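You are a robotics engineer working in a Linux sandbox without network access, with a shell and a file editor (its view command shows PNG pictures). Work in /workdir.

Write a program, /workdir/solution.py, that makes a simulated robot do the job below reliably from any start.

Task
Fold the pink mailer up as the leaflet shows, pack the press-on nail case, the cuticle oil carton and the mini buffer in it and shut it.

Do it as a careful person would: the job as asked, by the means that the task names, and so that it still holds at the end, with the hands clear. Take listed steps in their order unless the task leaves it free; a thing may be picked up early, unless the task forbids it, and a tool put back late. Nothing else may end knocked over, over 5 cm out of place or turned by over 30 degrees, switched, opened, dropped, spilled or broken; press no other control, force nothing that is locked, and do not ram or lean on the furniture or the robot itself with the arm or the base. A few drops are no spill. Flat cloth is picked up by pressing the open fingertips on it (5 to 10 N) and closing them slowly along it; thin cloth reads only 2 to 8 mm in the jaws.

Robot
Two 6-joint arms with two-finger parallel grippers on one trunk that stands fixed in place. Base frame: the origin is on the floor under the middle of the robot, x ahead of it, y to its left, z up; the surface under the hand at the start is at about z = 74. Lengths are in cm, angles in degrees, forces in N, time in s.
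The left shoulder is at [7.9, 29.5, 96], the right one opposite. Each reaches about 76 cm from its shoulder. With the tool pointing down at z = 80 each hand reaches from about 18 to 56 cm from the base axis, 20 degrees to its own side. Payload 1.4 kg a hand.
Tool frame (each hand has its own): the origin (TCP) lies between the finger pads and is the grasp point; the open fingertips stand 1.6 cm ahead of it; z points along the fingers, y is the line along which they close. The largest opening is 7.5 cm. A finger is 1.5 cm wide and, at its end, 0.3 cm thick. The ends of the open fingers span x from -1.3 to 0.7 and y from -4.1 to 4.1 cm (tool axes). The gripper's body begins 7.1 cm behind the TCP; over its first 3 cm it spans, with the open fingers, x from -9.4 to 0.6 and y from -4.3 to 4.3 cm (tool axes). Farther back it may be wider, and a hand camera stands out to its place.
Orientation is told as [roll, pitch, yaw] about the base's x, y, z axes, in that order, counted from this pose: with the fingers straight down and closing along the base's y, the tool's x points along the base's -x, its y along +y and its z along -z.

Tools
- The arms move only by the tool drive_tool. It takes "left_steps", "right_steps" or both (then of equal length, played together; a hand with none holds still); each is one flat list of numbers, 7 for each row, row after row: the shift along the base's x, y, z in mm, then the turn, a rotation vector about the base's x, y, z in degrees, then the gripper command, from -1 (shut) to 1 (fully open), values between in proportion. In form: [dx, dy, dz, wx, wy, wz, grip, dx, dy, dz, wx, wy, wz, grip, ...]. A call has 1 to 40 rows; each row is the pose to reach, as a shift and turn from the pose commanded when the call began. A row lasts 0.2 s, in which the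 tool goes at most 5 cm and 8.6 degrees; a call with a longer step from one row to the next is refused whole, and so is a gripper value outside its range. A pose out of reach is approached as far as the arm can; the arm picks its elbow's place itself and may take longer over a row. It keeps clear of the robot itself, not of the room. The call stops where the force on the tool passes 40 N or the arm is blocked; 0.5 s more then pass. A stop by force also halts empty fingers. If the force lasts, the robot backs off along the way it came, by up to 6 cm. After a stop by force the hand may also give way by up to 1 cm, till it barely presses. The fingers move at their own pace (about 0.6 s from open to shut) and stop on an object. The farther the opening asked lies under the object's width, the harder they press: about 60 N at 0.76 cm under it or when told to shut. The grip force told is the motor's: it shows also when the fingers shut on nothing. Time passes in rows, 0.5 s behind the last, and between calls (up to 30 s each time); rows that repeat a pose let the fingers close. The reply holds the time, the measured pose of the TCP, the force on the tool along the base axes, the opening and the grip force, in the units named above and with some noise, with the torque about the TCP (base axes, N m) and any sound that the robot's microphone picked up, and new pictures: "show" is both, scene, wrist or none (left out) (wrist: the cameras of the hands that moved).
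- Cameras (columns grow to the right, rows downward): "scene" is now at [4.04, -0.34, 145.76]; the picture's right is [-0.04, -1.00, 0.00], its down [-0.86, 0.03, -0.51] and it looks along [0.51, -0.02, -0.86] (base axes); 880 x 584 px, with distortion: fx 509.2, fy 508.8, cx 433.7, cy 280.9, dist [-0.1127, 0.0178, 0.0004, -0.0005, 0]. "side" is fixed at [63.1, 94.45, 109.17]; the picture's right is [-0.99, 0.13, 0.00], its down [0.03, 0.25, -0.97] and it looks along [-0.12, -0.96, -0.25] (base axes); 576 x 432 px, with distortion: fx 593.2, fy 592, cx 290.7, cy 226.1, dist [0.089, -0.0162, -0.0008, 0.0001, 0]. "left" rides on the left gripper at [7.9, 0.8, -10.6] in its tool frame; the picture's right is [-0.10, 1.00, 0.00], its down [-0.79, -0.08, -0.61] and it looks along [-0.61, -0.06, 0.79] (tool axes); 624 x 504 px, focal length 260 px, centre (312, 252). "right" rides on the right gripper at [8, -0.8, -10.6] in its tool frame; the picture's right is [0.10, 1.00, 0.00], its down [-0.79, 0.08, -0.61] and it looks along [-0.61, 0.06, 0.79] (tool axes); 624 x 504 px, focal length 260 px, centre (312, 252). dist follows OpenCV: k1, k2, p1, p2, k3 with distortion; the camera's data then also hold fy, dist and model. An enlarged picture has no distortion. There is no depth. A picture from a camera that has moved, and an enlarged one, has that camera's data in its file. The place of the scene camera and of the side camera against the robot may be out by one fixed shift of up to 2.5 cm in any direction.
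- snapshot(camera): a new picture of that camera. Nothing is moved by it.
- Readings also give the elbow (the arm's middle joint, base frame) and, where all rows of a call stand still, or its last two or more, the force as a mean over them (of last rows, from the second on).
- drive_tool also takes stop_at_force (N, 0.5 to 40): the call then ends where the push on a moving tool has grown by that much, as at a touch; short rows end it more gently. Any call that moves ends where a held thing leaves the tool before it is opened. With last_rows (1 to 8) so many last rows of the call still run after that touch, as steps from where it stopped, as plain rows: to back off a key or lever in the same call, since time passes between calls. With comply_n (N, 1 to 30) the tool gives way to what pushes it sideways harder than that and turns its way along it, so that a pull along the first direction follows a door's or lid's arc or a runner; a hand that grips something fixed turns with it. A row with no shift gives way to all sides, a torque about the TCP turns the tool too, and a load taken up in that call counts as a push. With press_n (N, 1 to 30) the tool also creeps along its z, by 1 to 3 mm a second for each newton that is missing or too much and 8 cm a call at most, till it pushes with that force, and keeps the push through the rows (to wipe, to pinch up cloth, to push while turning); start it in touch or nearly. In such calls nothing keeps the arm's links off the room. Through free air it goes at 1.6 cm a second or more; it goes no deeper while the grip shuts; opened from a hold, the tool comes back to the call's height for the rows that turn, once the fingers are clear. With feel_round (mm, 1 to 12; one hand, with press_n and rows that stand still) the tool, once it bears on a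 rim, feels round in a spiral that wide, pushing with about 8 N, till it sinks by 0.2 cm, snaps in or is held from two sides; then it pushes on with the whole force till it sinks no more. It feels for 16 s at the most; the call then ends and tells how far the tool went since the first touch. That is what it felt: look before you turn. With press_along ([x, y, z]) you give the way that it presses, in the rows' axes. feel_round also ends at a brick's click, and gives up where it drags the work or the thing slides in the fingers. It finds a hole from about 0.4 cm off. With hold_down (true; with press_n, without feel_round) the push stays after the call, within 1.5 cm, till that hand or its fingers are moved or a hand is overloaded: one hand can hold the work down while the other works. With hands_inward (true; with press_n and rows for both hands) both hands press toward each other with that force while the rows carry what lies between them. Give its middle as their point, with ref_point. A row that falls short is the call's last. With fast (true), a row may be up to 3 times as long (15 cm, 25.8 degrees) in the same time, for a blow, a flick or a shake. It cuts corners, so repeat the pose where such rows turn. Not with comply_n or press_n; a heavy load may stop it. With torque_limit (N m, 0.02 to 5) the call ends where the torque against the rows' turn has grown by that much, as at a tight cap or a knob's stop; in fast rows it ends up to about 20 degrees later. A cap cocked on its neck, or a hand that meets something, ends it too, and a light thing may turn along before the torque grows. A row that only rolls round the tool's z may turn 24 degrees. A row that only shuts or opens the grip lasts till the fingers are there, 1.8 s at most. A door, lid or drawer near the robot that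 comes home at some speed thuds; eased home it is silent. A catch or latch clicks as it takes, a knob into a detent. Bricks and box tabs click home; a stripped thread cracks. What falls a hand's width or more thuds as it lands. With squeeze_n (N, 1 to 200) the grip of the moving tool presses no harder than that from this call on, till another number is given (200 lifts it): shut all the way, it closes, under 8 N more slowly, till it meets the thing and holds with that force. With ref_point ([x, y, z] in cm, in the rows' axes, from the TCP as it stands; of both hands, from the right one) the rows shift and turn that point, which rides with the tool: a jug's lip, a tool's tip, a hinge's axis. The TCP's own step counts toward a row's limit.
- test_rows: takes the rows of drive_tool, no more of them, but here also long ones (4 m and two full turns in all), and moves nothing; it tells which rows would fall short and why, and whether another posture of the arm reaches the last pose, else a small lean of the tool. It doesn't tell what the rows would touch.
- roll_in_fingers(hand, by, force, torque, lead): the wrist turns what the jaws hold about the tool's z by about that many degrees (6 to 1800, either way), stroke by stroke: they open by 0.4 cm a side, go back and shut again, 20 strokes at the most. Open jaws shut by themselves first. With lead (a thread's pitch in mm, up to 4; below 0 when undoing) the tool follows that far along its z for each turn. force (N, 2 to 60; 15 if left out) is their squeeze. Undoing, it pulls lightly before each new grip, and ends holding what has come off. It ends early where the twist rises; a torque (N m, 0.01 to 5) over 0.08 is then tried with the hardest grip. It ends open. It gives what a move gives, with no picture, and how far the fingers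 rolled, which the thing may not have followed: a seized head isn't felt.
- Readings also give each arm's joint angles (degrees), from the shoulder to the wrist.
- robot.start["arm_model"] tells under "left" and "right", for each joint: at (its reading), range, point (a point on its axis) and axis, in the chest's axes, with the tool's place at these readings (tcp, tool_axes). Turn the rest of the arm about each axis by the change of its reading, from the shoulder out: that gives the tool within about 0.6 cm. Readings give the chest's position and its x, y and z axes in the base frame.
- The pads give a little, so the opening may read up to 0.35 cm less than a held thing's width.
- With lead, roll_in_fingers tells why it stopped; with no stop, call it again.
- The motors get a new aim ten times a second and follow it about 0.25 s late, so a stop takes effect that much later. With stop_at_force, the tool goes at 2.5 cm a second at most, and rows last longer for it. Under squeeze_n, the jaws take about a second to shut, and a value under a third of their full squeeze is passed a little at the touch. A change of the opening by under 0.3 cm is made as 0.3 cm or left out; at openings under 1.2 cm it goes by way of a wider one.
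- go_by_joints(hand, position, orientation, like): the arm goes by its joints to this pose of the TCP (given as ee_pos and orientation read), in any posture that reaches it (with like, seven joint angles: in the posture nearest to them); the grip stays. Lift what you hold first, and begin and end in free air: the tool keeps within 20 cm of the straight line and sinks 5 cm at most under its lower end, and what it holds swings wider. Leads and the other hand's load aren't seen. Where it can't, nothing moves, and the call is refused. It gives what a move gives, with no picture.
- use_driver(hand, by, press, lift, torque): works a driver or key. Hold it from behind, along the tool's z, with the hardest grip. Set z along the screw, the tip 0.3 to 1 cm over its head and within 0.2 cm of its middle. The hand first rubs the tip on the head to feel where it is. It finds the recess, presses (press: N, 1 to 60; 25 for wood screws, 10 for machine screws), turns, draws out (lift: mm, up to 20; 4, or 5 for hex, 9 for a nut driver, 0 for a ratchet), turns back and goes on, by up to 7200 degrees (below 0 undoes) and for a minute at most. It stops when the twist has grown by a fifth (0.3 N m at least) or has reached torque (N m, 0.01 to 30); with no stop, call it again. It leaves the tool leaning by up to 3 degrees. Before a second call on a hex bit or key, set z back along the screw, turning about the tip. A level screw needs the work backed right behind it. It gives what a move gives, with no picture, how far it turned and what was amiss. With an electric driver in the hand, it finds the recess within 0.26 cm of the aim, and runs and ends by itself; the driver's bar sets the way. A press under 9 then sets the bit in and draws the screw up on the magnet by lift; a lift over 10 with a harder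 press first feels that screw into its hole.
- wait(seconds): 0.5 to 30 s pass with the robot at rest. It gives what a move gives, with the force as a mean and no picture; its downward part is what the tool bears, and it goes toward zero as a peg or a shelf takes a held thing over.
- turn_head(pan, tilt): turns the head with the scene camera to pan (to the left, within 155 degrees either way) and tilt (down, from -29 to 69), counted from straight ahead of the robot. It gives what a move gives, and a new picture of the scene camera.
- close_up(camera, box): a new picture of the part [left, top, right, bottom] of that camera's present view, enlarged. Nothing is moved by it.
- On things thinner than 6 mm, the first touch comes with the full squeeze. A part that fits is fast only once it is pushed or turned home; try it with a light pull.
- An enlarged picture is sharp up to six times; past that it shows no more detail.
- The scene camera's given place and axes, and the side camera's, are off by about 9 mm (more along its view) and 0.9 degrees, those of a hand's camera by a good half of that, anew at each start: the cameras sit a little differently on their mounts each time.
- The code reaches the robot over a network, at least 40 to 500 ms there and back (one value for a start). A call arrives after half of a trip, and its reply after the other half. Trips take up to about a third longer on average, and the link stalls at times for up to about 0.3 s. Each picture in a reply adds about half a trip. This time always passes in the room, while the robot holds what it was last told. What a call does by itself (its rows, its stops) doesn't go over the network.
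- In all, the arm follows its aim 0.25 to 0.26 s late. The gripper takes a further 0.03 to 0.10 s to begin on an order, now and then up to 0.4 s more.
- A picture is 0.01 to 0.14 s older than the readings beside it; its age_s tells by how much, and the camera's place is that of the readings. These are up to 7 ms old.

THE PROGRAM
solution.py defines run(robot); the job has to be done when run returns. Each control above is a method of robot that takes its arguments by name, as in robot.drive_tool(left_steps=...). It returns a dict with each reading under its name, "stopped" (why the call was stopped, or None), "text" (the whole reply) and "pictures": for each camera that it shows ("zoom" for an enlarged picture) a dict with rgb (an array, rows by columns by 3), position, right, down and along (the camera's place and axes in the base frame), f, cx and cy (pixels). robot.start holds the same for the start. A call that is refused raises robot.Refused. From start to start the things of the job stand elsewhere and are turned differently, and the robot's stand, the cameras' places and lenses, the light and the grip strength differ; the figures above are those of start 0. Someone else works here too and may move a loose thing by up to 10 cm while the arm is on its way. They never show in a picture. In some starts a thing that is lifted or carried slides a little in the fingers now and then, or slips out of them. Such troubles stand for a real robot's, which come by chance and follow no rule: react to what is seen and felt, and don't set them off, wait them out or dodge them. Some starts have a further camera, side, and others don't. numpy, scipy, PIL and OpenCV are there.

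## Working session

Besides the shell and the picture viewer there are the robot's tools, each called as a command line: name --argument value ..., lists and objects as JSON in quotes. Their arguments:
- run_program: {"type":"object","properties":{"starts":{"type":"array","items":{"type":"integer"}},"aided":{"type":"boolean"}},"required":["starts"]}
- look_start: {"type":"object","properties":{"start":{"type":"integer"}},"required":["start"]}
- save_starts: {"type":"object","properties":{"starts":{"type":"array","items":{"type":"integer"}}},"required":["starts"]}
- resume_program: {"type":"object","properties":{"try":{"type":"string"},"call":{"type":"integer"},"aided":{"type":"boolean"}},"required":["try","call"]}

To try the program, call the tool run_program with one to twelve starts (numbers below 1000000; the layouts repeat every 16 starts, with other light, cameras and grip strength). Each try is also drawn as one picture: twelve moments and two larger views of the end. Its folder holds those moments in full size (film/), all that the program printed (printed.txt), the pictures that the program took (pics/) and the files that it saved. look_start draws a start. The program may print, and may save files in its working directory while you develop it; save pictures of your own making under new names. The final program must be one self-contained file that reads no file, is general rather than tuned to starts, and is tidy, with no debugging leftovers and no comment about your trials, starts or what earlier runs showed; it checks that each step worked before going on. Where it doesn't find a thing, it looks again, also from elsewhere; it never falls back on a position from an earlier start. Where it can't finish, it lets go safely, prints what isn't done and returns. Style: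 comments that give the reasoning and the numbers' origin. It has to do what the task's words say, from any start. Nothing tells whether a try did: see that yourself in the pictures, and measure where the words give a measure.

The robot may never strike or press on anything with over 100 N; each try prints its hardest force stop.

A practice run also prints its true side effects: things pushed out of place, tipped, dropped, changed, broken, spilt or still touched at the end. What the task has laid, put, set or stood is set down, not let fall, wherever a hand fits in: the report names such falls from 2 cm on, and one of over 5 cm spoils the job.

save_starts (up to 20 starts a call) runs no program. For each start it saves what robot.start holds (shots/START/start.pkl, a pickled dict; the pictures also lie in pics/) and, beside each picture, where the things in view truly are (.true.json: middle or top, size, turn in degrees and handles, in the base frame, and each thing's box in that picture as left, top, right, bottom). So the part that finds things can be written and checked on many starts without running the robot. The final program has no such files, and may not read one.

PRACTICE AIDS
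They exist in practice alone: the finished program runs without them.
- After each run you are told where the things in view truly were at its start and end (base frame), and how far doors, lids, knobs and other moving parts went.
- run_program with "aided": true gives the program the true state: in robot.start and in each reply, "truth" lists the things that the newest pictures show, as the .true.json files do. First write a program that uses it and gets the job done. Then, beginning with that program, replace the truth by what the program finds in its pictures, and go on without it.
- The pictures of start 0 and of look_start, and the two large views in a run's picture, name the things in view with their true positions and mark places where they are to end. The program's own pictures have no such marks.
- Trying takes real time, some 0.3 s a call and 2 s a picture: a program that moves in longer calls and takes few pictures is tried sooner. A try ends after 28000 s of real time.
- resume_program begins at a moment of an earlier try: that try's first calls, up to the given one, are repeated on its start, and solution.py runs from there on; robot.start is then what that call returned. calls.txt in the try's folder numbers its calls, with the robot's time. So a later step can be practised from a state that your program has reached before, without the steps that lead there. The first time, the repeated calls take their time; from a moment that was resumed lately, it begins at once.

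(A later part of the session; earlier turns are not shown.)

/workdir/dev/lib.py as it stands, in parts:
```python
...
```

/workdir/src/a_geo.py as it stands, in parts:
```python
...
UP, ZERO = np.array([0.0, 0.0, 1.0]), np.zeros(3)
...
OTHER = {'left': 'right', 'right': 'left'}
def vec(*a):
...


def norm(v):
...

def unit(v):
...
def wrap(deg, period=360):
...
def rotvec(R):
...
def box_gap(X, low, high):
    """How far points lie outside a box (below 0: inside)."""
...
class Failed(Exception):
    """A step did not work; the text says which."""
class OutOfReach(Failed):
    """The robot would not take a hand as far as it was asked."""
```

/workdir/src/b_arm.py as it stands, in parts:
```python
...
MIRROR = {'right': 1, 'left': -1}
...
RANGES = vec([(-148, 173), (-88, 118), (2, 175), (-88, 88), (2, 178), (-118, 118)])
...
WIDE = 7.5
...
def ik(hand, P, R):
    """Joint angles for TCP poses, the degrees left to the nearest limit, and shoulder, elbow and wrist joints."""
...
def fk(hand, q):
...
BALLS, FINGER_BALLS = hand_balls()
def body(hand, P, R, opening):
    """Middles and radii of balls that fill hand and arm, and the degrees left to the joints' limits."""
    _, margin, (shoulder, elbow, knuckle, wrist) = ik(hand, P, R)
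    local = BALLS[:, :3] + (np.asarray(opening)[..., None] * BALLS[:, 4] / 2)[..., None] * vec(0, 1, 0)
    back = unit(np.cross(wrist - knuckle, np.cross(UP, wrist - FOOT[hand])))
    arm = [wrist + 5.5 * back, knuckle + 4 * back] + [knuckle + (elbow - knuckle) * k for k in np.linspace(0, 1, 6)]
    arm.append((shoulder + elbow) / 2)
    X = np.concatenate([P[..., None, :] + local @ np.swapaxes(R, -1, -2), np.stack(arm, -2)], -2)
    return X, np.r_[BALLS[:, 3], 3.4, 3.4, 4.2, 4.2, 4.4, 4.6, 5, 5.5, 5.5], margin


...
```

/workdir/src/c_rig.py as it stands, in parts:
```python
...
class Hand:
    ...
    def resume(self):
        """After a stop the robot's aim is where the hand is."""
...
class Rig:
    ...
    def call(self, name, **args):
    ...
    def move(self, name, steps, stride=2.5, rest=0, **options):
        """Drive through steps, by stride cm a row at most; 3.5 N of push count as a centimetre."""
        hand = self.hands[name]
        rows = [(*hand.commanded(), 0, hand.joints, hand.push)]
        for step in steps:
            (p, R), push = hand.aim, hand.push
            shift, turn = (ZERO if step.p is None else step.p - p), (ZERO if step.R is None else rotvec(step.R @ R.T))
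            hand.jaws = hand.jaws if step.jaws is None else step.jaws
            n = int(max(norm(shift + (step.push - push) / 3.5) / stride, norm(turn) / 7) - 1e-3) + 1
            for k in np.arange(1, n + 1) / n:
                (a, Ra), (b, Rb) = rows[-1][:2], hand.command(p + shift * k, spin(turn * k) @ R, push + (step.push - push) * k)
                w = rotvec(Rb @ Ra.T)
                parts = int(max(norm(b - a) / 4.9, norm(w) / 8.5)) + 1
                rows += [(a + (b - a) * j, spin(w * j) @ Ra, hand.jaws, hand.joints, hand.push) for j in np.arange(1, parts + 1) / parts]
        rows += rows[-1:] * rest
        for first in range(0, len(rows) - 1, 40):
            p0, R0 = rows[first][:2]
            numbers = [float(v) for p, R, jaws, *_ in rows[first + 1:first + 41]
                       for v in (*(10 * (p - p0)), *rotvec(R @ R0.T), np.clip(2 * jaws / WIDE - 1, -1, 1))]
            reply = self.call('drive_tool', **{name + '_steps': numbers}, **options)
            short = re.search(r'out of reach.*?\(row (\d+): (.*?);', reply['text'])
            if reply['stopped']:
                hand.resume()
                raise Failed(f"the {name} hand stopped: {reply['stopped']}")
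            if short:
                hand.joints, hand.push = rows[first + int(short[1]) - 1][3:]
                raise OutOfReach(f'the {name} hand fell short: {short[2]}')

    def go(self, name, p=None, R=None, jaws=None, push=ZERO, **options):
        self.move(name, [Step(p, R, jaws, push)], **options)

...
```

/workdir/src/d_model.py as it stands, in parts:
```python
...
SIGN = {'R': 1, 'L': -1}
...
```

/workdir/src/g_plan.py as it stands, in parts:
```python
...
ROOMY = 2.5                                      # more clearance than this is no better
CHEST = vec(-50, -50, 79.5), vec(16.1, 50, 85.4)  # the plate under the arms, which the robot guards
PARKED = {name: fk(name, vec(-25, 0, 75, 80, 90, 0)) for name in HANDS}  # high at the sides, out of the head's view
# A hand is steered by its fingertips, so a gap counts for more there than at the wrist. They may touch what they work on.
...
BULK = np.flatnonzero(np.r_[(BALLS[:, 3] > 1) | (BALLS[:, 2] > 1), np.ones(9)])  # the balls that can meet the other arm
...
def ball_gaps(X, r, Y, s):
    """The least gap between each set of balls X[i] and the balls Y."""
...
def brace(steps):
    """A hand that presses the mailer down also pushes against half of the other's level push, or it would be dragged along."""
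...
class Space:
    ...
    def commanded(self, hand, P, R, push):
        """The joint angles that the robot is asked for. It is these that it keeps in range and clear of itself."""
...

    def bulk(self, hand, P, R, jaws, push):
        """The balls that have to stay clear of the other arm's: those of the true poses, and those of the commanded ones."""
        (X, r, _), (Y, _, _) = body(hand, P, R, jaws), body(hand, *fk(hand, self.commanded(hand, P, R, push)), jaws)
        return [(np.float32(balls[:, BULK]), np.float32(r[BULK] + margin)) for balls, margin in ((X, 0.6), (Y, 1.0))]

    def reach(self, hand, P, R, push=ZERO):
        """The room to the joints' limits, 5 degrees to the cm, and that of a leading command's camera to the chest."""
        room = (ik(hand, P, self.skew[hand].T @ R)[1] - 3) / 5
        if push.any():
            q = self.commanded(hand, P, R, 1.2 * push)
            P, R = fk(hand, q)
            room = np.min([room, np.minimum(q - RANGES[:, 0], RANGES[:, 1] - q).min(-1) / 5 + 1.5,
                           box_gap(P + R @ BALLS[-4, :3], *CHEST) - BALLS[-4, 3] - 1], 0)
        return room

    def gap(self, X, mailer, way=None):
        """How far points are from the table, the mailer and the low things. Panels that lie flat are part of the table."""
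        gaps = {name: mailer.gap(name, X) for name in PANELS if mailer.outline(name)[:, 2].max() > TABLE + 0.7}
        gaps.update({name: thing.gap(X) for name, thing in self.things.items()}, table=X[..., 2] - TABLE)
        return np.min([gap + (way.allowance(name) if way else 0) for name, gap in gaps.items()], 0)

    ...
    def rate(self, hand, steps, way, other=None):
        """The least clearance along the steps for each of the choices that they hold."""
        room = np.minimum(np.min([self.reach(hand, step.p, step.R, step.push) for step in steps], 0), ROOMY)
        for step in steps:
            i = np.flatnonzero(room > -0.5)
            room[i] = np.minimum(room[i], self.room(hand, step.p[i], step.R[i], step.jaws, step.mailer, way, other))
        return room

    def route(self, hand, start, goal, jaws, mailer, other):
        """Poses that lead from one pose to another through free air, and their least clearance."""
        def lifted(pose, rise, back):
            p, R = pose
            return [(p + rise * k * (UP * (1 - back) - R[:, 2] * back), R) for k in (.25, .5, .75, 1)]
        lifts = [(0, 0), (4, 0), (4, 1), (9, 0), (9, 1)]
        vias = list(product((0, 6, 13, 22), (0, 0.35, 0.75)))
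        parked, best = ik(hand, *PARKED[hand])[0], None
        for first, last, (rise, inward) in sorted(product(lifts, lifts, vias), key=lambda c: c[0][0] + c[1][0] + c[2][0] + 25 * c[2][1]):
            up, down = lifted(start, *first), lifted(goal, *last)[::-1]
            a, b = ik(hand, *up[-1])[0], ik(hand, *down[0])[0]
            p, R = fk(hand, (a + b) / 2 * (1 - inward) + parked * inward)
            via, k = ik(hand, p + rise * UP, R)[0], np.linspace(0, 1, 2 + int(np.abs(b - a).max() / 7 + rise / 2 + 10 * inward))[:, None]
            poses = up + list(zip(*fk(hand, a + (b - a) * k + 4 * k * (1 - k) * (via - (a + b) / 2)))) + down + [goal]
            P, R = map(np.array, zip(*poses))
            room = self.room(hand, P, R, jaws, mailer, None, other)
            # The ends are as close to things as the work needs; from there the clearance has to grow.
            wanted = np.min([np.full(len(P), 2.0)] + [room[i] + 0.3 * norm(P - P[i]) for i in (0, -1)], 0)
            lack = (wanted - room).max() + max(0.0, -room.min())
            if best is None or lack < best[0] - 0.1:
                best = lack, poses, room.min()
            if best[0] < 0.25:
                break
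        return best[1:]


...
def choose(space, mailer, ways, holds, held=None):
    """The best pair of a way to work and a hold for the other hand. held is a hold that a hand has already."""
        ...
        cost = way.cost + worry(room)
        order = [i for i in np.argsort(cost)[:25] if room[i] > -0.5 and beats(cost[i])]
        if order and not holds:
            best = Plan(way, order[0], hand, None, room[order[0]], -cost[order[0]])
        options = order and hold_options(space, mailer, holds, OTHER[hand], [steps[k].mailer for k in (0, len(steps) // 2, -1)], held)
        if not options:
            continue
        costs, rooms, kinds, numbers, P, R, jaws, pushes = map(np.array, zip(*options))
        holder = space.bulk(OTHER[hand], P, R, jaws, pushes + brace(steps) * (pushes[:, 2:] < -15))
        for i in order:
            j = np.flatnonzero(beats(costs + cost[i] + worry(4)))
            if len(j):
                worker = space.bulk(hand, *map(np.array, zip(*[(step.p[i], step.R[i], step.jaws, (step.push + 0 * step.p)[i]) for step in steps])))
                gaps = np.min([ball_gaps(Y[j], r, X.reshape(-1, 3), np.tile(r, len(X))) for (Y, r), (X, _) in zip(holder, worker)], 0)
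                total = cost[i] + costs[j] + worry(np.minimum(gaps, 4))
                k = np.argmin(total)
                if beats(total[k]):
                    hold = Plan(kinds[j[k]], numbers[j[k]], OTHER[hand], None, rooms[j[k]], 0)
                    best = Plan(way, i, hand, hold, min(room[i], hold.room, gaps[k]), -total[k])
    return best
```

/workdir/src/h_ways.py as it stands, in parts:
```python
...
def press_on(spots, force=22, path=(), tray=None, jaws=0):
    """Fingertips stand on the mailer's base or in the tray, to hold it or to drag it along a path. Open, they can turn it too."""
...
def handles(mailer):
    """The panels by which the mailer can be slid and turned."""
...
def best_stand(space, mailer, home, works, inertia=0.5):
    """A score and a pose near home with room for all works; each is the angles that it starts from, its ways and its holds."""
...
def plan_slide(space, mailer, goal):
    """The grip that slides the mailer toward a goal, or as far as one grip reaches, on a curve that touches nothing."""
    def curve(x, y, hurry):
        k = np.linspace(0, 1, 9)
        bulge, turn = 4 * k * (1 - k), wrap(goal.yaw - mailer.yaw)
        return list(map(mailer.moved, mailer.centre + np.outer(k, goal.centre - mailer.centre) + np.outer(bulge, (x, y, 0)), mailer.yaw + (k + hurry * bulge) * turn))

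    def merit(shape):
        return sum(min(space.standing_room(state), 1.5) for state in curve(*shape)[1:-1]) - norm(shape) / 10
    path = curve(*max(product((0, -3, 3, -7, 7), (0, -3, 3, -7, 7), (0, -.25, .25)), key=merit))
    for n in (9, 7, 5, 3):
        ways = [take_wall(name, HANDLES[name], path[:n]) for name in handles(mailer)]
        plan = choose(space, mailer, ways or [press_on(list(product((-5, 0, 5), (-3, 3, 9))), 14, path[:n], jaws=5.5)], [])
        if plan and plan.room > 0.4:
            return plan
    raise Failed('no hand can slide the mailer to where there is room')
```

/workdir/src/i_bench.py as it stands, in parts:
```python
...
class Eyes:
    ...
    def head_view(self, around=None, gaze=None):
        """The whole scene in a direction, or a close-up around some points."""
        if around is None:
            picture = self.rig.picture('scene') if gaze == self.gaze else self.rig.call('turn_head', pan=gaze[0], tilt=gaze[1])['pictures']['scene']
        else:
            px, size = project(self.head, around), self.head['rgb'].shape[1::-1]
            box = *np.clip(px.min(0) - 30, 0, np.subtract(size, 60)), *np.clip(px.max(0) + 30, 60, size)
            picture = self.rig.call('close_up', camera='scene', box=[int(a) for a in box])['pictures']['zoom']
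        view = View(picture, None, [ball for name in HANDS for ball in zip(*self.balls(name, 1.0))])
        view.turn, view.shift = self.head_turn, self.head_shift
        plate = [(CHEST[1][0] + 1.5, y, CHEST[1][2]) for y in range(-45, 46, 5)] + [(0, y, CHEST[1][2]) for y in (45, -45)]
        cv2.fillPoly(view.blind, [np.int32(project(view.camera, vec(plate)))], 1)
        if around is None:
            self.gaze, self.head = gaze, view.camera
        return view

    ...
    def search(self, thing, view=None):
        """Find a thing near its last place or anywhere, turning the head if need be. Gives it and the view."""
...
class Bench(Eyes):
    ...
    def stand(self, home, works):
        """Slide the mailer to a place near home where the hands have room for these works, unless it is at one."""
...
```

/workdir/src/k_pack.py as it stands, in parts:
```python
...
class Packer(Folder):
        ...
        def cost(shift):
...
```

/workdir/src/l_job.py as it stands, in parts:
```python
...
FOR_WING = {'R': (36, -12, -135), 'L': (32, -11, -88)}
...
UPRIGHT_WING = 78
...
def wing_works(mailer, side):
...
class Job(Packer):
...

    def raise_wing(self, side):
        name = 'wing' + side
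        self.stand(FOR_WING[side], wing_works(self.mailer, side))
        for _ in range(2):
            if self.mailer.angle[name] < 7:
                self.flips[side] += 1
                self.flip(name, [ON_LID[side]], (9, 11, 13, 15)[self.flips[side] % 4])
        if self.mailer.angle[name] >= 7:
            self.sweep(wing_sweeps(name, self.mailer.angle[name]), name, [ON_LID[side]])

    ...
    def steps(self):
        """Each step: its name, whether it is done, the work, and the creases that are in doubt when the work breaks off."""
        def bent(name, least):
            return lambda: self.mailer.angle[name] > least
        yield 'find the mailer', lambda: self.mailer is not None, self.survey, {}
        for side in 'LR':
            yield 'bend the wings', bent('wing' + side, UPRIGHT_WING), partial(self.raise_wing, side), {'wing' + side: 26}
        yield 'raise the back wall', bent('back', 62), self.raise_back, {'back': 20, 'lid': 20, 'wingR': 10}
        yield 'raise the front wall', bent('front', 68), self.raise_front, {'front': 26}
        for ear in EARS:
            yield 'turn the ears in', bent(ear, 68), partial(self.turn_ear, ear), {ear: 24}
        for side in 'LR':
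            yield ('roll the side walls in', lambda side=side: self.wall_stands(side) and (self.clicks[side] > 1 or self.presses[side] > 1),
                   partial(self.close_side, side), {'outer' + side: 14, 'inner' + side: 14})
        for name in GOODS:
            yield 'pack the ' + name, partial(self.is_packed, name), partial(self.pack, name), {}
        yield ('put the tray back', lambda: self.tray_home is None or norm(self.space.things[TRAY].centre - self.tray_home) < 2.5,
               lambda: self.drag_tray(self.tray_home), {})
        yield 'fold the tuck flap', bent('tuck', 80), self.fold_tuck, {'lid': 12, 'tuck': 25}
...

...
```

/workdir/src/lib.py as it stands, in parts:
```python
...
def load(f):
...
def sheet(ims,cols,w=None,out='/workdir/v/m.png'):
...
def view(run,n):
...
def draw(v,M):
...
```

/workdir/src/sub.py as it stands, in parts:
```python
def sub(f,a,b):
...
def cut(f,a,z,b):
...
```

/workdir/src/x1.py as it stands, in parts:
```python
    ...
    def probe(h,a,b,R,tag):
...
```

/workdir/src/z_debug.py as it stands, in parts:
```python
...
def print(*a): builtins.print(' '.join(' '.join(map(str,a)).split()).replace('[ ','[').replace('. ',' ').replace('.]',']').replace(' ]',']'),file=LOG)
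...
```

```bash
cd /workdir/src; export OMP_NUM_THREADS=1; cat > t3.py <<'E'
from lib import *
O=pickle.load(open('/workdir/runs/110_start9/probe.pkl','rb')); print(O[0][4][:300]); D={'chest':[],'arm':[]}
for tag,h,rows,jaw,t,oth in O:
    m=re.search(r'row (\d+): (.*?); short by ([\d.]+)',t)
    if not m or int(m[1])<10 or 'meet' not in m[2]: continue
    p,R=rows[int(m[1])-1]; d=unit(rows[-1][0]-rows[9][0]); p=p-d*float(m[3]); D['chest' if 'body' in m[2] else 'arm'].append((p,R,(jaw+1)*3.75,oth))
nm=lambda b:str(np.abs(BALLS[b,:3]*(0,1,0)).round()+(BALLS[b,:3]*(1,0,1)).round()) if b<len(BALLS) else 'arm%d'%(b-len(BALLS))
from collections import defaultdict
G=defaultdict(list)
for p,R,jw,_ in D['chest']:
    X,r,_=body('left',p,R,jw); g=box_gap(X,*CHEST)-r; b=g.argmin(); G[nm(b)].append(round(g[b],1))
for k,v in G.items(): print(k,*sorted(v))
G=defaultdict(list)
for p,R,jw,o in D['arm']:
    X,r,_=body('left',p,R,jw); Y=body('right',*o,0)[0]; g=norm(X[:,None]-Y)-r-r[:,None]; a,b=np.unravel_index(g.argmin(),g.shape); f=lambda a:'fing' if a<FINGER_BALLS else 'body' if a<len(BALLS)-4 else 'cam' if a<len(BALLS) else 'arm'; G[tuple(sorted((f(a),f(b))))].append(round(g.min(),1))
for k,v in G.items(): print(k,*sorted(v))
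E
python3 t3.py
```

```text
left hand would fall short: row 24, 25, 26, 27, 28, 29, 30, 31, 32, 33, 34, 35, 36, 37, 38 (row 24: the arm would meet the robot's body; short by 0.4 cm and 0.0 degrees; no clear posture reaches the last pose from here)
[  8.   0. -12.] -0.8 -0.8 -0.7 -0.6 -0.6 -0.5 -0.5 -0.5 -0.5 -0.5 -0.5 -0.5 -0.5 -0.5 -0.3 -0.3 -0.1 -0.1 -0.1 0.0 0.0 0.1 0.2 0.2 0.2 0.2 0.3 0.3 0.8 2.2
[-8.  3. -8.] 0.1 0.3 0.8 1.0 1.0 1.2 1.2 1.3 1.6 1.9 2.3 2.5 2.6 2.8 3.0
[-9.  1. -5.] 0.1 0.2 0.5 0.5 0.6 0.9 0.9 1.0 1.0 2.0
[ 0.  1. -5.] 0.8 0.8 0.8 0.9 0.9
[ 0.  1. -3.] 3.5 3.8
[ -4.   0. -18.] 0.0 0.1 0.1 0.1 0.2
[-5.  1. -4.] 0.6 1.7 2.4
[0. 0. 0.] 3.6 4.1
[-1.  3. -8.] 1.7 2.0 2.2 2.4
[0. 0. 1.] 0.3 0.4 3.9 4.0 4.0
[-3.  3. -8.] 2.2
('body', 'cam') -3.8 -2.5 -2.4 -2.2 -2.1 -1.8 -1.5 -1.1 -1.0 -0.7 -0.6 -0.3 0.8
('arm', 'cam') -2.0 -1.8 -1.5 -1.4 -1.3 -0.8 -0.5 -0.2 0.1 0.1
('arm', 'body') 0.3 1.4 1.6 2.0 3.9
('body', 'fing') -1.7 -1.6 -1.2 -1.2 -1.1 -1.0 -0.7 -0.6 -0.4 -0.1 0.1 0.4 0.9 0.9 1.3 1.6 1.7
('body', 'body') -2.1 -2.1 -2.0 -2.0 0.8 1.2 1.3 1.9
('arm', 'arm') 0.5 0.6 0.6 0.9 1.0 1.0 1.0 1.0 1.2 1.5 1.6 2.1 2.1 2.2 2.2 2.4 2.4 2.5 2.5 2.6 2.7
('fing', 'fing') -1.5 0.4
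('arm', 'fing') 1.1
('cam', 'fing') -1.9
```

```bash
cd /workdir/src; export OMP_NUM_THREADS=1; sed -i '/^nm=/,$d; s/; print(O\[0\]\[4\]\[:300\])//' t3.py; cat >> t3.py <<'E'
P,R,JW,_=zip(*D['chest']); P,R=np.array(P),np.array(R)
def res(x):
    B=x[3:].reshape(-1,4); X=P[:,None]+B[:,:3]@np.swapaxes(R,1,2)
    return np.r_[(box_gap(X,vec(-50,-50,x[0]),vec(x[1],50,x[2]))-B[:,3]).min(1),.05*(x-x0),2*(x[1]-16.1)]
rng=np.random.default_rng(1); best=[]
for n in (4,5,6):
  b=None
  for k in range(25):
    x0=np.r_[79.5,16.1,85.4,(vec([(8.5,0,-12,2),(-4.4,0,-17,3.5),(-4.4,0,-8,6),(-1,0,-1,4),(-4,3,-7,4),(-4,-3,-7,4)][:n])+rng.normal(size=(n,4))*1.5*(np.arange(n)>0)[:,None]).ravel()]
    r=least_squares(res,x0,loss='soft_l1',f_scale=.3)
    if b is None or r.cost<b.cost: b=r
  print(n,b.x[:3],b.x[3:].reshape(-1,4).round(1).tolist(),np.percentile(b.fun[:len(P)],(0,5,25,75,95,100)))
E
python3 t3.py
```

```text
4 [79.83 16.08 84.97] [[8.2, 0.7, -11.9, 2.4], [-4.0, 0.6, -15.3, 4.9], [-8.2, -4.5, -5.9, 2.3], [-1.2, -0.6, -3.5, 5.9]] [-1.44 -0.37 -0.11  0.1   0.36  1.14]
5 [79.53 16.06 85.34] [[8.5, 0.7, -12.1, 2.1], [-4.2, 0.0, -15.9, 4.2], [-8.1, -4.3, -6.2, 2.5], [-1.1, -1.8, -3.6, 4.8], [-2.8, 2.5, -4.9, 5.3]] [-0.87 -0.4  -0.12  0.13  0.21  0.65]
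6 [79.53 16.05 85.48] [[8.7, 0.7, -12.3, 1.9], [-4.4, -0.1, -17.6, 3.2], [-7.0, -2.7, -6.0, 4.1], [-0.9, -0.4, -1.2, 4.7], [-2.8, 2.7, -5.1, 5.1], [-0.7, -4.0, -5.6, 2.9]] [-0.88 -0.29 -0.07  0.1   0.33  0.6 ]
```

```bash
cd /workdir/src; export OMP_NUM_THREADS=1; sed -i '/^P,R,JW/,$d' t3.py; cat >> t3.py <<'E'
for p,R,jw,_ in D['chest']:
    X,r,_=body('left',p,R,jw); g=box_gap(X,*CHEST)-r; b=g.argmin()
    if g[b]>1.5: print('%.1f'%g[b],p.round(0),jw,'toward chest in tool',(-R[0]).round(1),'up',R[2].round(1),'min x %.1f'%(X[:len(BALLS),0]-r[:len(BALLS)]).min())
E
python3 t3.py
```

```text
2.6 [23.  4. 83.] 0.0 toward chest in tool [-0. -1. -0.] up [ 0.3 -0.  -0.9] min x 18.3
2.0 [27. -0. 81.] 0.0 toward chest in tool [-0.9 -0.5 -0. ] up [ 0.  0. -1.] min x 16.9
2.8 [27.  4. 84.] 0.0 toward chest in tool [-0.5 -0.8 -0.3] up [ 0.2  0.3 -0.9] min x 16.2
3.5 [21. -9. 84.] 0.0 toward chest in tool [ 0.5 -0.9  0. ] up [-0.3 -0.2 -0.9] min x 14.1
2.4 [23.  3. 86.] 0.0 toward chest in tool [-0.9 -0.5 -0.2] up [ 0.1  0.3 -0.9] min x 10.9
3.0 [26. -2. 79.] 0.0 toward chest in tool [-0.5 -0.9  0. ] up [-0.6  0.3 -0.8] min x 17.5
3.6 [20.  2. 86.] 0.0 toward chest in tool [ 0.5 -0.9  0. ] up [-0.3 -0.2 -0.9] min x 13.9
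2.4 [22.  2. 78.] 0.0 toward chest in tool [ 0.5 -0.9 -0. ] up [ 0.  0. -1.] min x 15.6
1.7 [22. -9. 84.] 0.0 toward chest in tool [-0.9 -0.5 -0. ] up [ 0.  0. -1.] min x 11.5
2.5 [27. -6. 82.] 0.0 toward chest in tool [-0.9 -0.5  0. ] up [-0.3  0.6 -0.8] min x 17.2
1.9 [29. -0. 82.] 0.0 toward chest in tool [-0.5 -0.7 -0.5] up [-0.2  0.6 -0.8] min x 15.3
2.0 [23.  4. 79.] 0.0 toward chest in tool [ 0.5 -0.8 -0.2] up [ 0.1  0.3 -0.9] min x 13.9
2.2 [23. -8. 74.] 0.0 toward chest in tool [-0. -1.  0.] up [-0.6  0.  -0.8] min x 18.3
3.9 [21. -2. 79.] 0.0 toward chest in tool [ 0.1 -0.9  0.5] up [-0.5 -0.5 -0.8] min x 19.8
2.2 [23. -4. 73.] 0.0 toward chest in tool [-0. -1.  0.] up [-0.6  0.  -0.8] min x 18.3
4.0 [21. -6. 84.] 0.0 toward chest in tool [ 0.  -1.   0.2] up [-0.2 -0.2 -0.9] min x 18.3
1.7 [ 21. -10.  81.] 0.0 toward chest in tool [ 0.9  0.5 -0.2] up [-0.1 -0.3 -0.9] min x 8.9
4.0 [21.  1. 85.] 0.0 toward chest in tool [ 0.  -1.   0.2] up [-0.2 -0.2 -0.9] min x 18.3
1.6 [28. -7. 81.] 0.0 toward chest in tool [-0.5 -0.8 -0.3] up [ 0.2  0.3 -0.9] min x 16.9
2.3 [29. -3. 83.] 0.0 toward chest in tool [-0.5 -0.7 -0.5] up [-0.2  0.6 -0.8] min x 15.3
3.8 [21.  2. 86.] 0.0 toward chest in tool [ 0.5 -0.8 -0.2] up [ 0.1  0.3 -0.9] min x 11.4
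4.1 [21. -5. 86.] 0.0 toward chest in tool [-0. -1. -0.] up [ 0.  0. -1.] min x 16.4
2.2 [22.  5. 78.] 0.0 toward chest in tool [ 0.5 -0.9 -0. ] up [ 0.  0. -1.] min x 15.6
```

```bash
cd /workdir/src; export OMP_NUM_THREADS=1; sed -i '/^for p,R,jw,_ in/,$d; s/(jaw+1)\*3.75/7.5/' t3.py; cat >> t3.py <<'E'
nm=lambda b:str(np.abs(BALLS[b,:3]*(0,1,0)).round()+(BALLS[b,:3]*(1,0,1)).round()) if b<len(BALLS) else 'arm%d'%(b-len(BALLS))
from collections import defaultdict
G=defaultdict(list)
for p,R,jw,_ in D['chest']:
    X,r,_=body('left',p,R,jw); g=box_gap(X,*CHEST)-r; b=g.argmin(); G[nm(b)].append(round(g[b],1))
for p,R,jw,o in D['arm']:
    X,r,_=body('left',p,R,jw); Y=body('right',*o,0)[0]; g=norm(X[:,None]-Y)-r-r[:,None]; a,b=np.unravel_index(g.argmin(),g.shape); f=lambda a:'fing' if a<FINGER_BALLS else 'body' if a<len(BALLS)-4 else 'cam' if a<len(BALLS) else nm(a); G[' '.join(sorted((f(a),f(b))))].append(round(g.min(),1))
for k,v in G.items(): print(k,len(v),min(v),max(v),end=' | ')
E
python3 t3.py
```

```text
[  8.   0. -12.] 29 -0.8 0.8 | [-9.  1. -5.] 22 0.1 1.0 | [ 0.  1. -5.] 9 0.8 1.2 | [0. 0. 0.] 1 0.5 0.5 | [ -4.   0. -18.] 5 0.0 0.2 | [-8.  3. -8.] 5 0.1 1.0 | [-4.  1. -2.] 2 0.5 0.7 | [0. 0. 1.] 6 0.3 0.5 | [-5.  1. -4.] 1 0.6 0.6 | [ 0.  0. -1.] 1 0.6 0.6 | [-2.  0.  0.] 1 0.4 0.4 | body cam 14 -3.8 0.8 | arm0 cam 10 -2.0 0.1 | arm0 fing 4 0.3 1.9 | body fing 21 -2.1 1.6 | arm0 arm0 17 0.6 2.7 | body body 6 -2.1 1.6 | fing fing 2 -1.5 0.4 | cam fing 1 -1.9 -1.9 | arm0 arm1 1 1.5 1.5 | arm0 body 2 0.3 2.0 | 
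```

```bash
cd /workdir/src; export OMP_NUM_THREADS=1; python3 - <<'E'
from sub import *
sub('g_plan.py',"CHEST = vec(-50, -50, 79.5), vec(16.1, 50, 85.4)  # the plate under the arms, which the robot guards","CHEST = vec(-50, -50, 78.5), vec(17.1, 50, 86.4)  # the plate under the arms, and the centimetre round it that the robot guards")
sub('g_plan.py','vec(-25, 0, 75, 80, 90, 0)','vec(-25, 0, 75, 68, 90, 0)')
sub('i_bench.py',"[(CHEST[1][0] + 1.5, y, CHEST[1][2]) for y in range(-45, 46, 5)]","[(CHEST[1][0] + 0.3, y, CHEST[1][2]) for y in range(-45, 46, 5)]")
cut('g_plan.py','    def reach(self, hand','    def gap(self, X, mailer','''    def reach(self, hand, P, R, push=ZERO):
        """The room to the joints' limits, 5 degrees to the centimetre."""
        room = (ik(hand, P, self.skew[hand].T @ R)[1] - 3) / 5
        if push.any():
            q = self.commanded(hand, P, R, 1.2 * push)
            room = np.minimum(room, np.minimum(q - RANGES[:, 0], RANGES[:, 1] - q).min(-1) / 5 + 1.5)
        return room

''')
sub('g_plan.py','''step.jaws, step.mailer, way, other))
        return room
''','''step.jaws, step.mailer, way, other))
            if step.push.any():
                X, r = self.bulk(hand, step.p[i], step.R[i], step.jaws, (1.2 * step.push + 0 * step.p)[i])
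                room[i] = np.minimum(room[i], (box_gap(X, *CHEST) - r).min(-1) - 0.3)
        return room
''')
cut('g_plan.py','    def bulk(self','    def reach(self','''    def bulk(self, hand, P, R, jaws, push):
        X, r, _ = body(hand, *fk(hand, self.commanded(hand, P, R, push)), jaws)
        return np.float32(X[:, BULK]), np.float32(r[BULK])

''')
sub('g_plan.py',"        holder = space.bulk(OTHER[hand], P, R, jaws, pushes + brace(steps) * (pushes[:, 2:] < -15))\n","        # The arms have to stay apart both as they are and as they are commanded.\n        holder = [space.bulk(OTHER[hand], P, R, jaws, led * (pushes + brace(steps) * (pushes[:, 2:] < -15))) for led in (0, 1)]\n")
cut('g_plan.py','                worker = space.bulk','                total = cost[i]','''                *poses, push = map(np.array, zip(*[(step.p[i], step.R[i], step.jaws, (step.push + 0 * step.p)[i]) for step in steps]))
                gaps = np.min([ball_gaps(Y[j], r, space.bulk(hand, *poses, led * push)[0].reshape(-1, 3), np.tile(r, len(steps))) - 1.2 - 0.8 * led
                               for led, (Y, r) in enumerate(holder)], 0)
''')
sub('g_plan.py',"best = lack, poses, room.min()","best = lack, poses, room.min() - min(room[0], 0)")
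sub('g_plan.py',"lack = (wanted - room).max() + max(0.0, -room.min())","lack = (wanted - room).max() + max(0.0, min(room[0], 0) - room.min())")
sub('b_arm.py','3.4, 3.4, 4.2','3.8, 3.4, 4.2')
sub('c_rig.py',"rows = [(*hand.commanded(), 0, hand.joints, hand.push)]","rows = [(*hand.commanded(), 0, hand.joints, hand.heading, hand.push)]")
sub('c_rig.py',"hand.jaws, hand.joints, hand.push) for j in","hand.jaws, hand.joints, hand.heading, hand.push) for j in")
cut('c_rig.py',"            p0, R0 = rows[first][:2]\n","    def go(self",'''            reply = self.drive(name, rows[first:first + 41], **options)
            short = re.search(r'out of reach.*?\\(row (\\d+): (.*?);', reply['text'])
            if reply['stopped']:
                hand.resume()
                raise Failed(f"the {name} hand stopped: {reply['stopped']}")
            if short:
                p, R, _, hand.joints, hand.heading, hand.push = rows[first + int(short[1]) - 1]
                if 'meet' in short[2]:
                    # Right at the robot's guard the next move might be refused too.
                    away = vec(2, 0, 0) if 'body' in short[2] else vec(0, -2 * MIRROR[name], 0)
                    self.drive(name, [(p, R), (p + away, R, hand.jaws)])
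                    hand.joints = hand.joints + ik(name, p + away, R)[0] - ik(name, p, R)[0]
                raise OutOfReach(f'the {name} hand fell short: {short[2]}')

    def drive(self, name, rows, **options):
        """One call, from the pose in the first row through the poses and openings in the others."""
        p0, R0 = rows[0][:2]
        numbers = [float(v) for p, R, jaws, *_ in rows[1:] for v in (*(10 * (p - p0)), *rotvec(R @ R0.T), np.clip(2 * jaws / WIDE - 1, -1, 1))]
        return self.call('drive_tool', **{name + '_steps': numbers}, **options)

''')
sub('h_ways.py',"14, path[:n], jaws=5.5)","20, path[:n], jaws=WIDE)")
cut('l_job.py','    def raise_wing','        for _ in range(2):\n            if self.mailer.angle[name] < 7','''    def raise_wing(self):
        """The blank is hard to turn before it has a handle, so the wing that has more room as it lies comes first."""
        def task(side):
            return (*FOR_WING[side][:2], FOR_WING[side][2] if handles(self.mailer) else self.mailer.yaw), wing_works(self.mailer, side)

        def merit(side):
            return best_stand(self.space, self.mailer, *task(side))[0] + 0.1 * (side == 'L') + self.mailer.angle['wing' + side]
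        sides = [side for side in SIGN if self.mailer.angle['wing' + side] <= UPRIGHT_WING]
        side = sides[0] if len(sides) == 1 else max(sides, key=merit)
        name = 'wing' + side
        self.stand(*task(side))
''')
cut('l_job.py',"        for side in 'LR':\n            yield 'bend the wings'","        yield 'raise the back wall'",'''        for some in (any, all):
            yield ('bend the wings', lambda some=some: some(self.mailer.angle['wing' + side] > UPRIGHT_WING for side in SIGN),
                   self.raise_wing, {'wingR': 26, 'wingL': 26})
''')
sub('h_ways.py',"        plan = choose(space, mailer, ways or [press_on(list(product((-5, 0, 5), (-3, 3, 9))), 20, path[:n], jaws=WIDE)], [])","""        force, jaws = (22, WIDE) if abs(wrap(goal.yaw - mailer.yaw)) > 5 else (12, 0)
        plan = choose(space, mailer, ways or [press_on(list(product((-5, 0, 5), (-3, 3, 9))), force, path[:n], jaws=jaws)], [])""")
E
sed -i 's/sed -E .s\/ by/sed -E '"'"'s\/ hand out of reach.*row [0-9]+:\/\/; s\/ by/' lg; ./lg 109_start2 100 | grep -v PLAN
```

```text
102 measure r 0.5 wingR~98/93 wingL~84/102 {wingR=93}
== 102 raise the back wall 454s
106 look r 1.0 wingR~97/93 wingL~84/102 
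108 grip wingR 0.2
114 stock wingL~84/102 {x=41.1 y=-14.6 yaw=-122}
117 look l 0.7 wingL~84/102 
122 look r 0.7 wingR~96/93 wingL~84/102 
126 grip wingR 0.2
127-137 follow back 140/137 lid -116/-113 wingR 80/78 [-2.3 6.3 6.3] {back=137 lid=-113 bearR=-4 wingR=78}
146 stock back~66/64 lid~-63/-61 wingL~85/102 {back=64 lid=-61 bearR=-1 wingR=93}
== 146 raise the front wall 709s
148 look r 0.4 back~64/64 lid~-62/-61 wingL~85/102 
151 look l 1.0 wingL~85/102 
166-183 follow front 150/154 [-1.8 -20.4 17.7] {front=154 back=59 fearR=-54 fearL=-54 yaw=-128}
188 measure l 0.0 front~84/78 fearR~0/-28 fearL~0/-26 wingL~85/102 d[0.2 -0.2]5 {front=78 fearR=-28 fearL=-26}
Trying to raise the front wall: the left hand does not see the mailer where it was.
204 stock front~66/78 fearR~0/-28 fearL~0/-26 wingL~85/102 
== 204 raise the front wall 915s
206 look r 0.2 front~66/78 fearR~0/-28 fearL~0/-26 wingL~85/102 
211 look l 0.6 front~68/78 fearR~0/-28 fearL~0/-26 wingL~85/102 
215-231 follow front 150/153 [-3.8 -16.2 21.1] {front=153 fearR=-54 fearL=-47}
236 measure l 0.3 front~72/83 fearR~0/-28 fearL~0/-27 wingL~85/102 {front=83 fearR=-28 fearL=-27}
== 236 turn the ears in 1032s
241 look l 1.1 front~83/83 fearR~0/-28 fearL~0/-27 wingL~85/102 
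244 grip front 0.0
250 stock front~90/75 fearR~0/-26 fearL~0/-20 wingL~86/102 {front=75 back=56 fearL=-20 x=36.8 y=-10.2}
252 look r 0.0 front~90/75 fearR~0/-26 fearL~0/-20 wingL~86/102 
Trying to turn the ears in: the right hand does not see the mailer where it was.
261 stock front~89/75 fearR~0/-26 fearL~0/-20 wingL~87/102 
== 261 turn the ears in 1171s
263 look r 0.0 front~89/75 fearR~0/-26 fearL~0/-20 wingL~87/102 
Trying to turn the ears in: the right hand does not see the mailer where it was.
272 stock front~87/75 fearR~0/-26 fearL~0/-20 wingL~89/102 
== 272 turn the ears in 1229s
274 look r 1.0 front~77/75 fearR~0/-26 fearL~0/-20 wingL~89/102 
278 grip front 0.2
284 stock fearR~0/-26 fearL~0/-21 wingL~89/102 {front=85 back=53 lid=-64 y=-14.3 yaw=-92}
286 look l 0.4 front~86/85 fearR~0/-26 fearL~0/-21 wingL~89/102 
290 grip front 0.2
292 look r 0.8 front~93/91 fearR~0/-26 fearL~0/-21 wingL~89/102 {front=91}
293-301 follow fearR 150/154 [1.4 6.2 -2.1] {fearR=154}
305 measure r 0.3 fearR~82/82 fearL~0/-21 wingL~89/102 {fearR=82}
== 305 turn the ears in 1438s
311 look r 0.8 front~90/91 fearL~0/-21 wingL~89/102 
315 grip front 0.2
318 look l 0.4 front~95/92 fearL~0/-21 wingL~89/102 
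319-327 follow fearL 150/144 [-5 -5.9 2.3] {fearL=144}
331 measure l 0.8 fearL~98/97 wingL~89/102 {fearL=97}
== 331 turn the ears in 1565s
337 look l 0.5 front~92/91 fearL~98/76 wingL~89/102 {fearL=76}
341 grip front 0.2
343 look r 0.9 back~55/53 bearR~0/-1 fearL~98/76 wingL~89/102 {x=36.0}
344-353 follow bearR 150/13 [10.5 -3.8 6] {back=78 lid=-59 bearR=13 wingR=95 y=-13.1 yaw=-89}
357 measure r 0.4 back~55/64 bearR~25/13 fearL~98/76 wingL~89/102 {back=64 wingR=93 y=-14.1 yaw=-93 TILT 1}
== 357 turn the ears in 1702s
359 look r 0.2 back~58/64 bearR~21/13 fearL~98/76 wingL~89/102 {TILT 1}
360-367 follow bearR 150/145 [1.7 -6.5 1.9] {back=54 lid=-63 bearR=145 TILT 1}
371 measure r 0.4 bearR~74/76 fearL~98/76 wingL~89/102 {bearR=76 TILT 1}
== 371 turn the ears in 1762s
377 look r 0.9 front~88/91 fearL~98/76 wingL~89/102 
381 grip front 0.2
383 look l 0.9 back~56/54 fearL~98/76 bearL~0/-1 wingL~89/102 {TILT 1}
384-393 follow bearL 150/26 [-13.3 -6.2 5.7] {back=73 bearL=26 y=-15.3 yaw=-96 TILT 1}
397 measure l 0.0 back~56/73 fearL~98/76 bearL~84/25 wingL~89/102 {y=-14.5 yaw=-92 TILT 1}
Trying to turn the ears in: the left hand does not see the mailer where it was.
413 stock fearL~95/76 bearL~21/25 wingL~89/102 {back=63}
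== 413 turn the ears in 2013s
415 look r 0.8 front~90/91 fearL~95/76 wingL~89/102 
419 grip front 0.2
421 look l 0.3 back~65/63 fearL~95/76 bearL~22/25 wingL~89/102 {x=35.2 TILT 1}
422-429 follow bearL 150/148 [-6.7 -9.1 1.9] {back=51 bearL=148 TILT 1}
433 measure l 0.7 back~65/51 fearL~95/76 bearL~77/79 wingL~89/102 {bearL=79 TILT 1}
== 433 roll the side walls in 2127s
439 look l 0.9 front~94/91 back~65/52 fearL~95/76 wingL~89/102 
443 grip front 0.2
449 stock fearL~94/76 wingL~89/102 {back=53 x=36.8}
451 look r 0.4 bearR~79/76 fearL~94/76 wingL~89/102 
454 grip bearR 0.2
457 look l 3.0 fearL~94/76 wingL~89/102 d[-0.7 0.4]6 {back=86 fearR=78 bearR=84 x=37.7 yaw=-97}
462-473 follow outerL 84/90 topL 38/48 innerL 38/13 [0 3.2 4.9] {bearR=90 fearL=90 bearL=90 outerL=90 topL=48 innerL=13 y=-15.2 yaw=-93}
473-478 follow outerL 90/90 topL 75/88 innerL 75/52 [0.3 -0.2 4.1] {front=84 topL=88 innerL=52}
492 stock fearR~78/71 bearR~92/76 wingL~88/102 outerL~90/90 topL~88/74 innerL~90/105 {back=83 fearR=71 bearR=76 topL=74 innerL=105 yaw=-96}
== 492 roll the side walls in 2398s
494 look l 0.6 fearR~78/71 bearR~92/76 wingL~88/102 topL~88/74 innerL~90/105 
>> 500 heard: click, click
504 stock fearR~80/71 bearR~93/76 wingL~88/102 outerL~96/90 topL~90/83 innerL~90/96 {front=88 back=87 topL=83 innerL=96}
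== 504 roll the side walls in 2442s
506 look l 0.0 fearR~80/71 bearR~93/76 wingL~88/102 outerL~96/90 topL~90/83 innerL~90/96 
Trying to roll the side walls in: the left hand does not see the mailer where it was.
515 stock fearR~81/71 bearR~94/76 outerR~0/0 innerR~0/0 bearL~83/90 wingL~88/102 topL~90/83 innerL~88/96 
== 515 roll the side walls in 2479s
517 look l 0.0 fearR~81/71 bearR~94/76 bearL~83/90 wingL~88/102 outerL~96/90 topL~90/83 innerL~88/96 
Trying to roll the side walls in: the left hand does not see the mailer where it was.
526 stock fearR~82/71 bearR~94/76 outerR~0/0 innerR~0/0 bearL~83/90 wingL~88/102 topL~90/83 innerL~87/96 
== 526 roll the side walls in 2517s
528 look l 0.8 fearR~82/71 bearR~94/76 bearL~83/90 wingL~88/102 outerL~93/90 topL~90/83 innerL~87/96 
532 grip outerL 0.88
534 look r 1.6 fearR~82/71 bearR~94/76 bearL~83/90 wingL~88/102 topL~90/82 innerL~87/98 {TILT 1}
540-550 follow outerR 84/0 topR 38/25 innerR 38/0 [-0.2 0.6 2.5] {topR=25}
550-554 follow outerR 90/0 topR 75/25 innerR 75/0 [0.4 0.1 3.6]
567 stock bearR~94/76 outerR~93/0 topR~0/25 innerR~7/0 bearL~83/90 wingL~88/102 topL~90/81 innerL~88/98 {fearR=82}
== 567 roll the side walls in 2694s
```

```bash
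cd /workdir/src; export OMP_NUM_THREADS=1; cat > t2.py <<'E'
from lib import *
r=sys.argv[1]; ims=[]
for n in sys.argv[2:]:
    v=view(r,int(n.rstrip('tm'))); im=draw(v,v.T) if n[-1]=='t' else cv2.imread(_g.glob(f'/workdir/runs/{r}/fit{int(n[:-1]):04d}*.jpg')[0]) if n[-1]=='m' else v.rgb[...,::-1].copy(); ims.append(im); print(im.shape)
sheet(ims,2 if len(ims)<5 else 3,640 if len(ims)<5 else 520)
E
mv t2.py sv.py; python3 sv.py 109_start2 250 492 506m 252m
```

```text
(580, 880, 3)
(580, 880, 3)Traceback (most recent call last):
  File "/workdir/src/sv.py", line 4, in <module>
    v=view(r,int(n.rstrip('tm'))); im=draw(v,v.T) if n[-1]=='t' else cv2.imread(_g.glob(f'/workdir/runs/{r}/fit{int(n[:-1]):04d}*.jpg')[0]) if n[-1]=='m' else v.rgb[...,::-1].copy(); ims.append(im); print(im.shape)
                                                                                ^^
NameError: name '_g' is not defined
```

View /workdir/v/m.png

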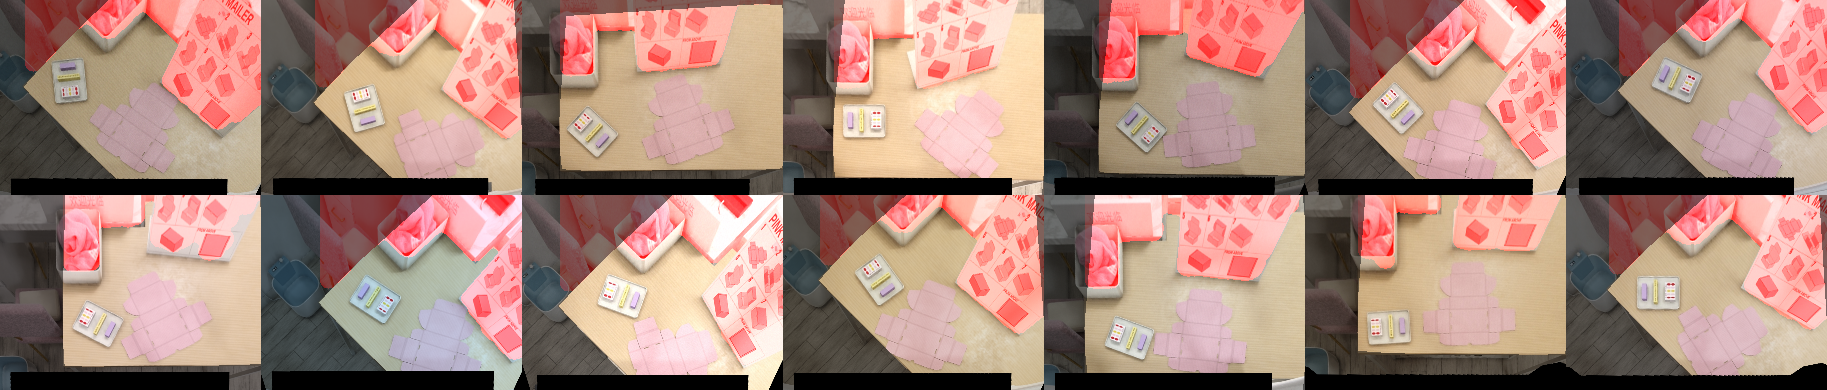

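```bash
cd /workdir/src; export OMP_NUM_THREADS=1; sed -i '1a import glob as _g' sv.py; rm ../v/m.png; python3 sv.py 109_start2 250 492 506m 252m >/dev/null
```

```text
(no output)
```

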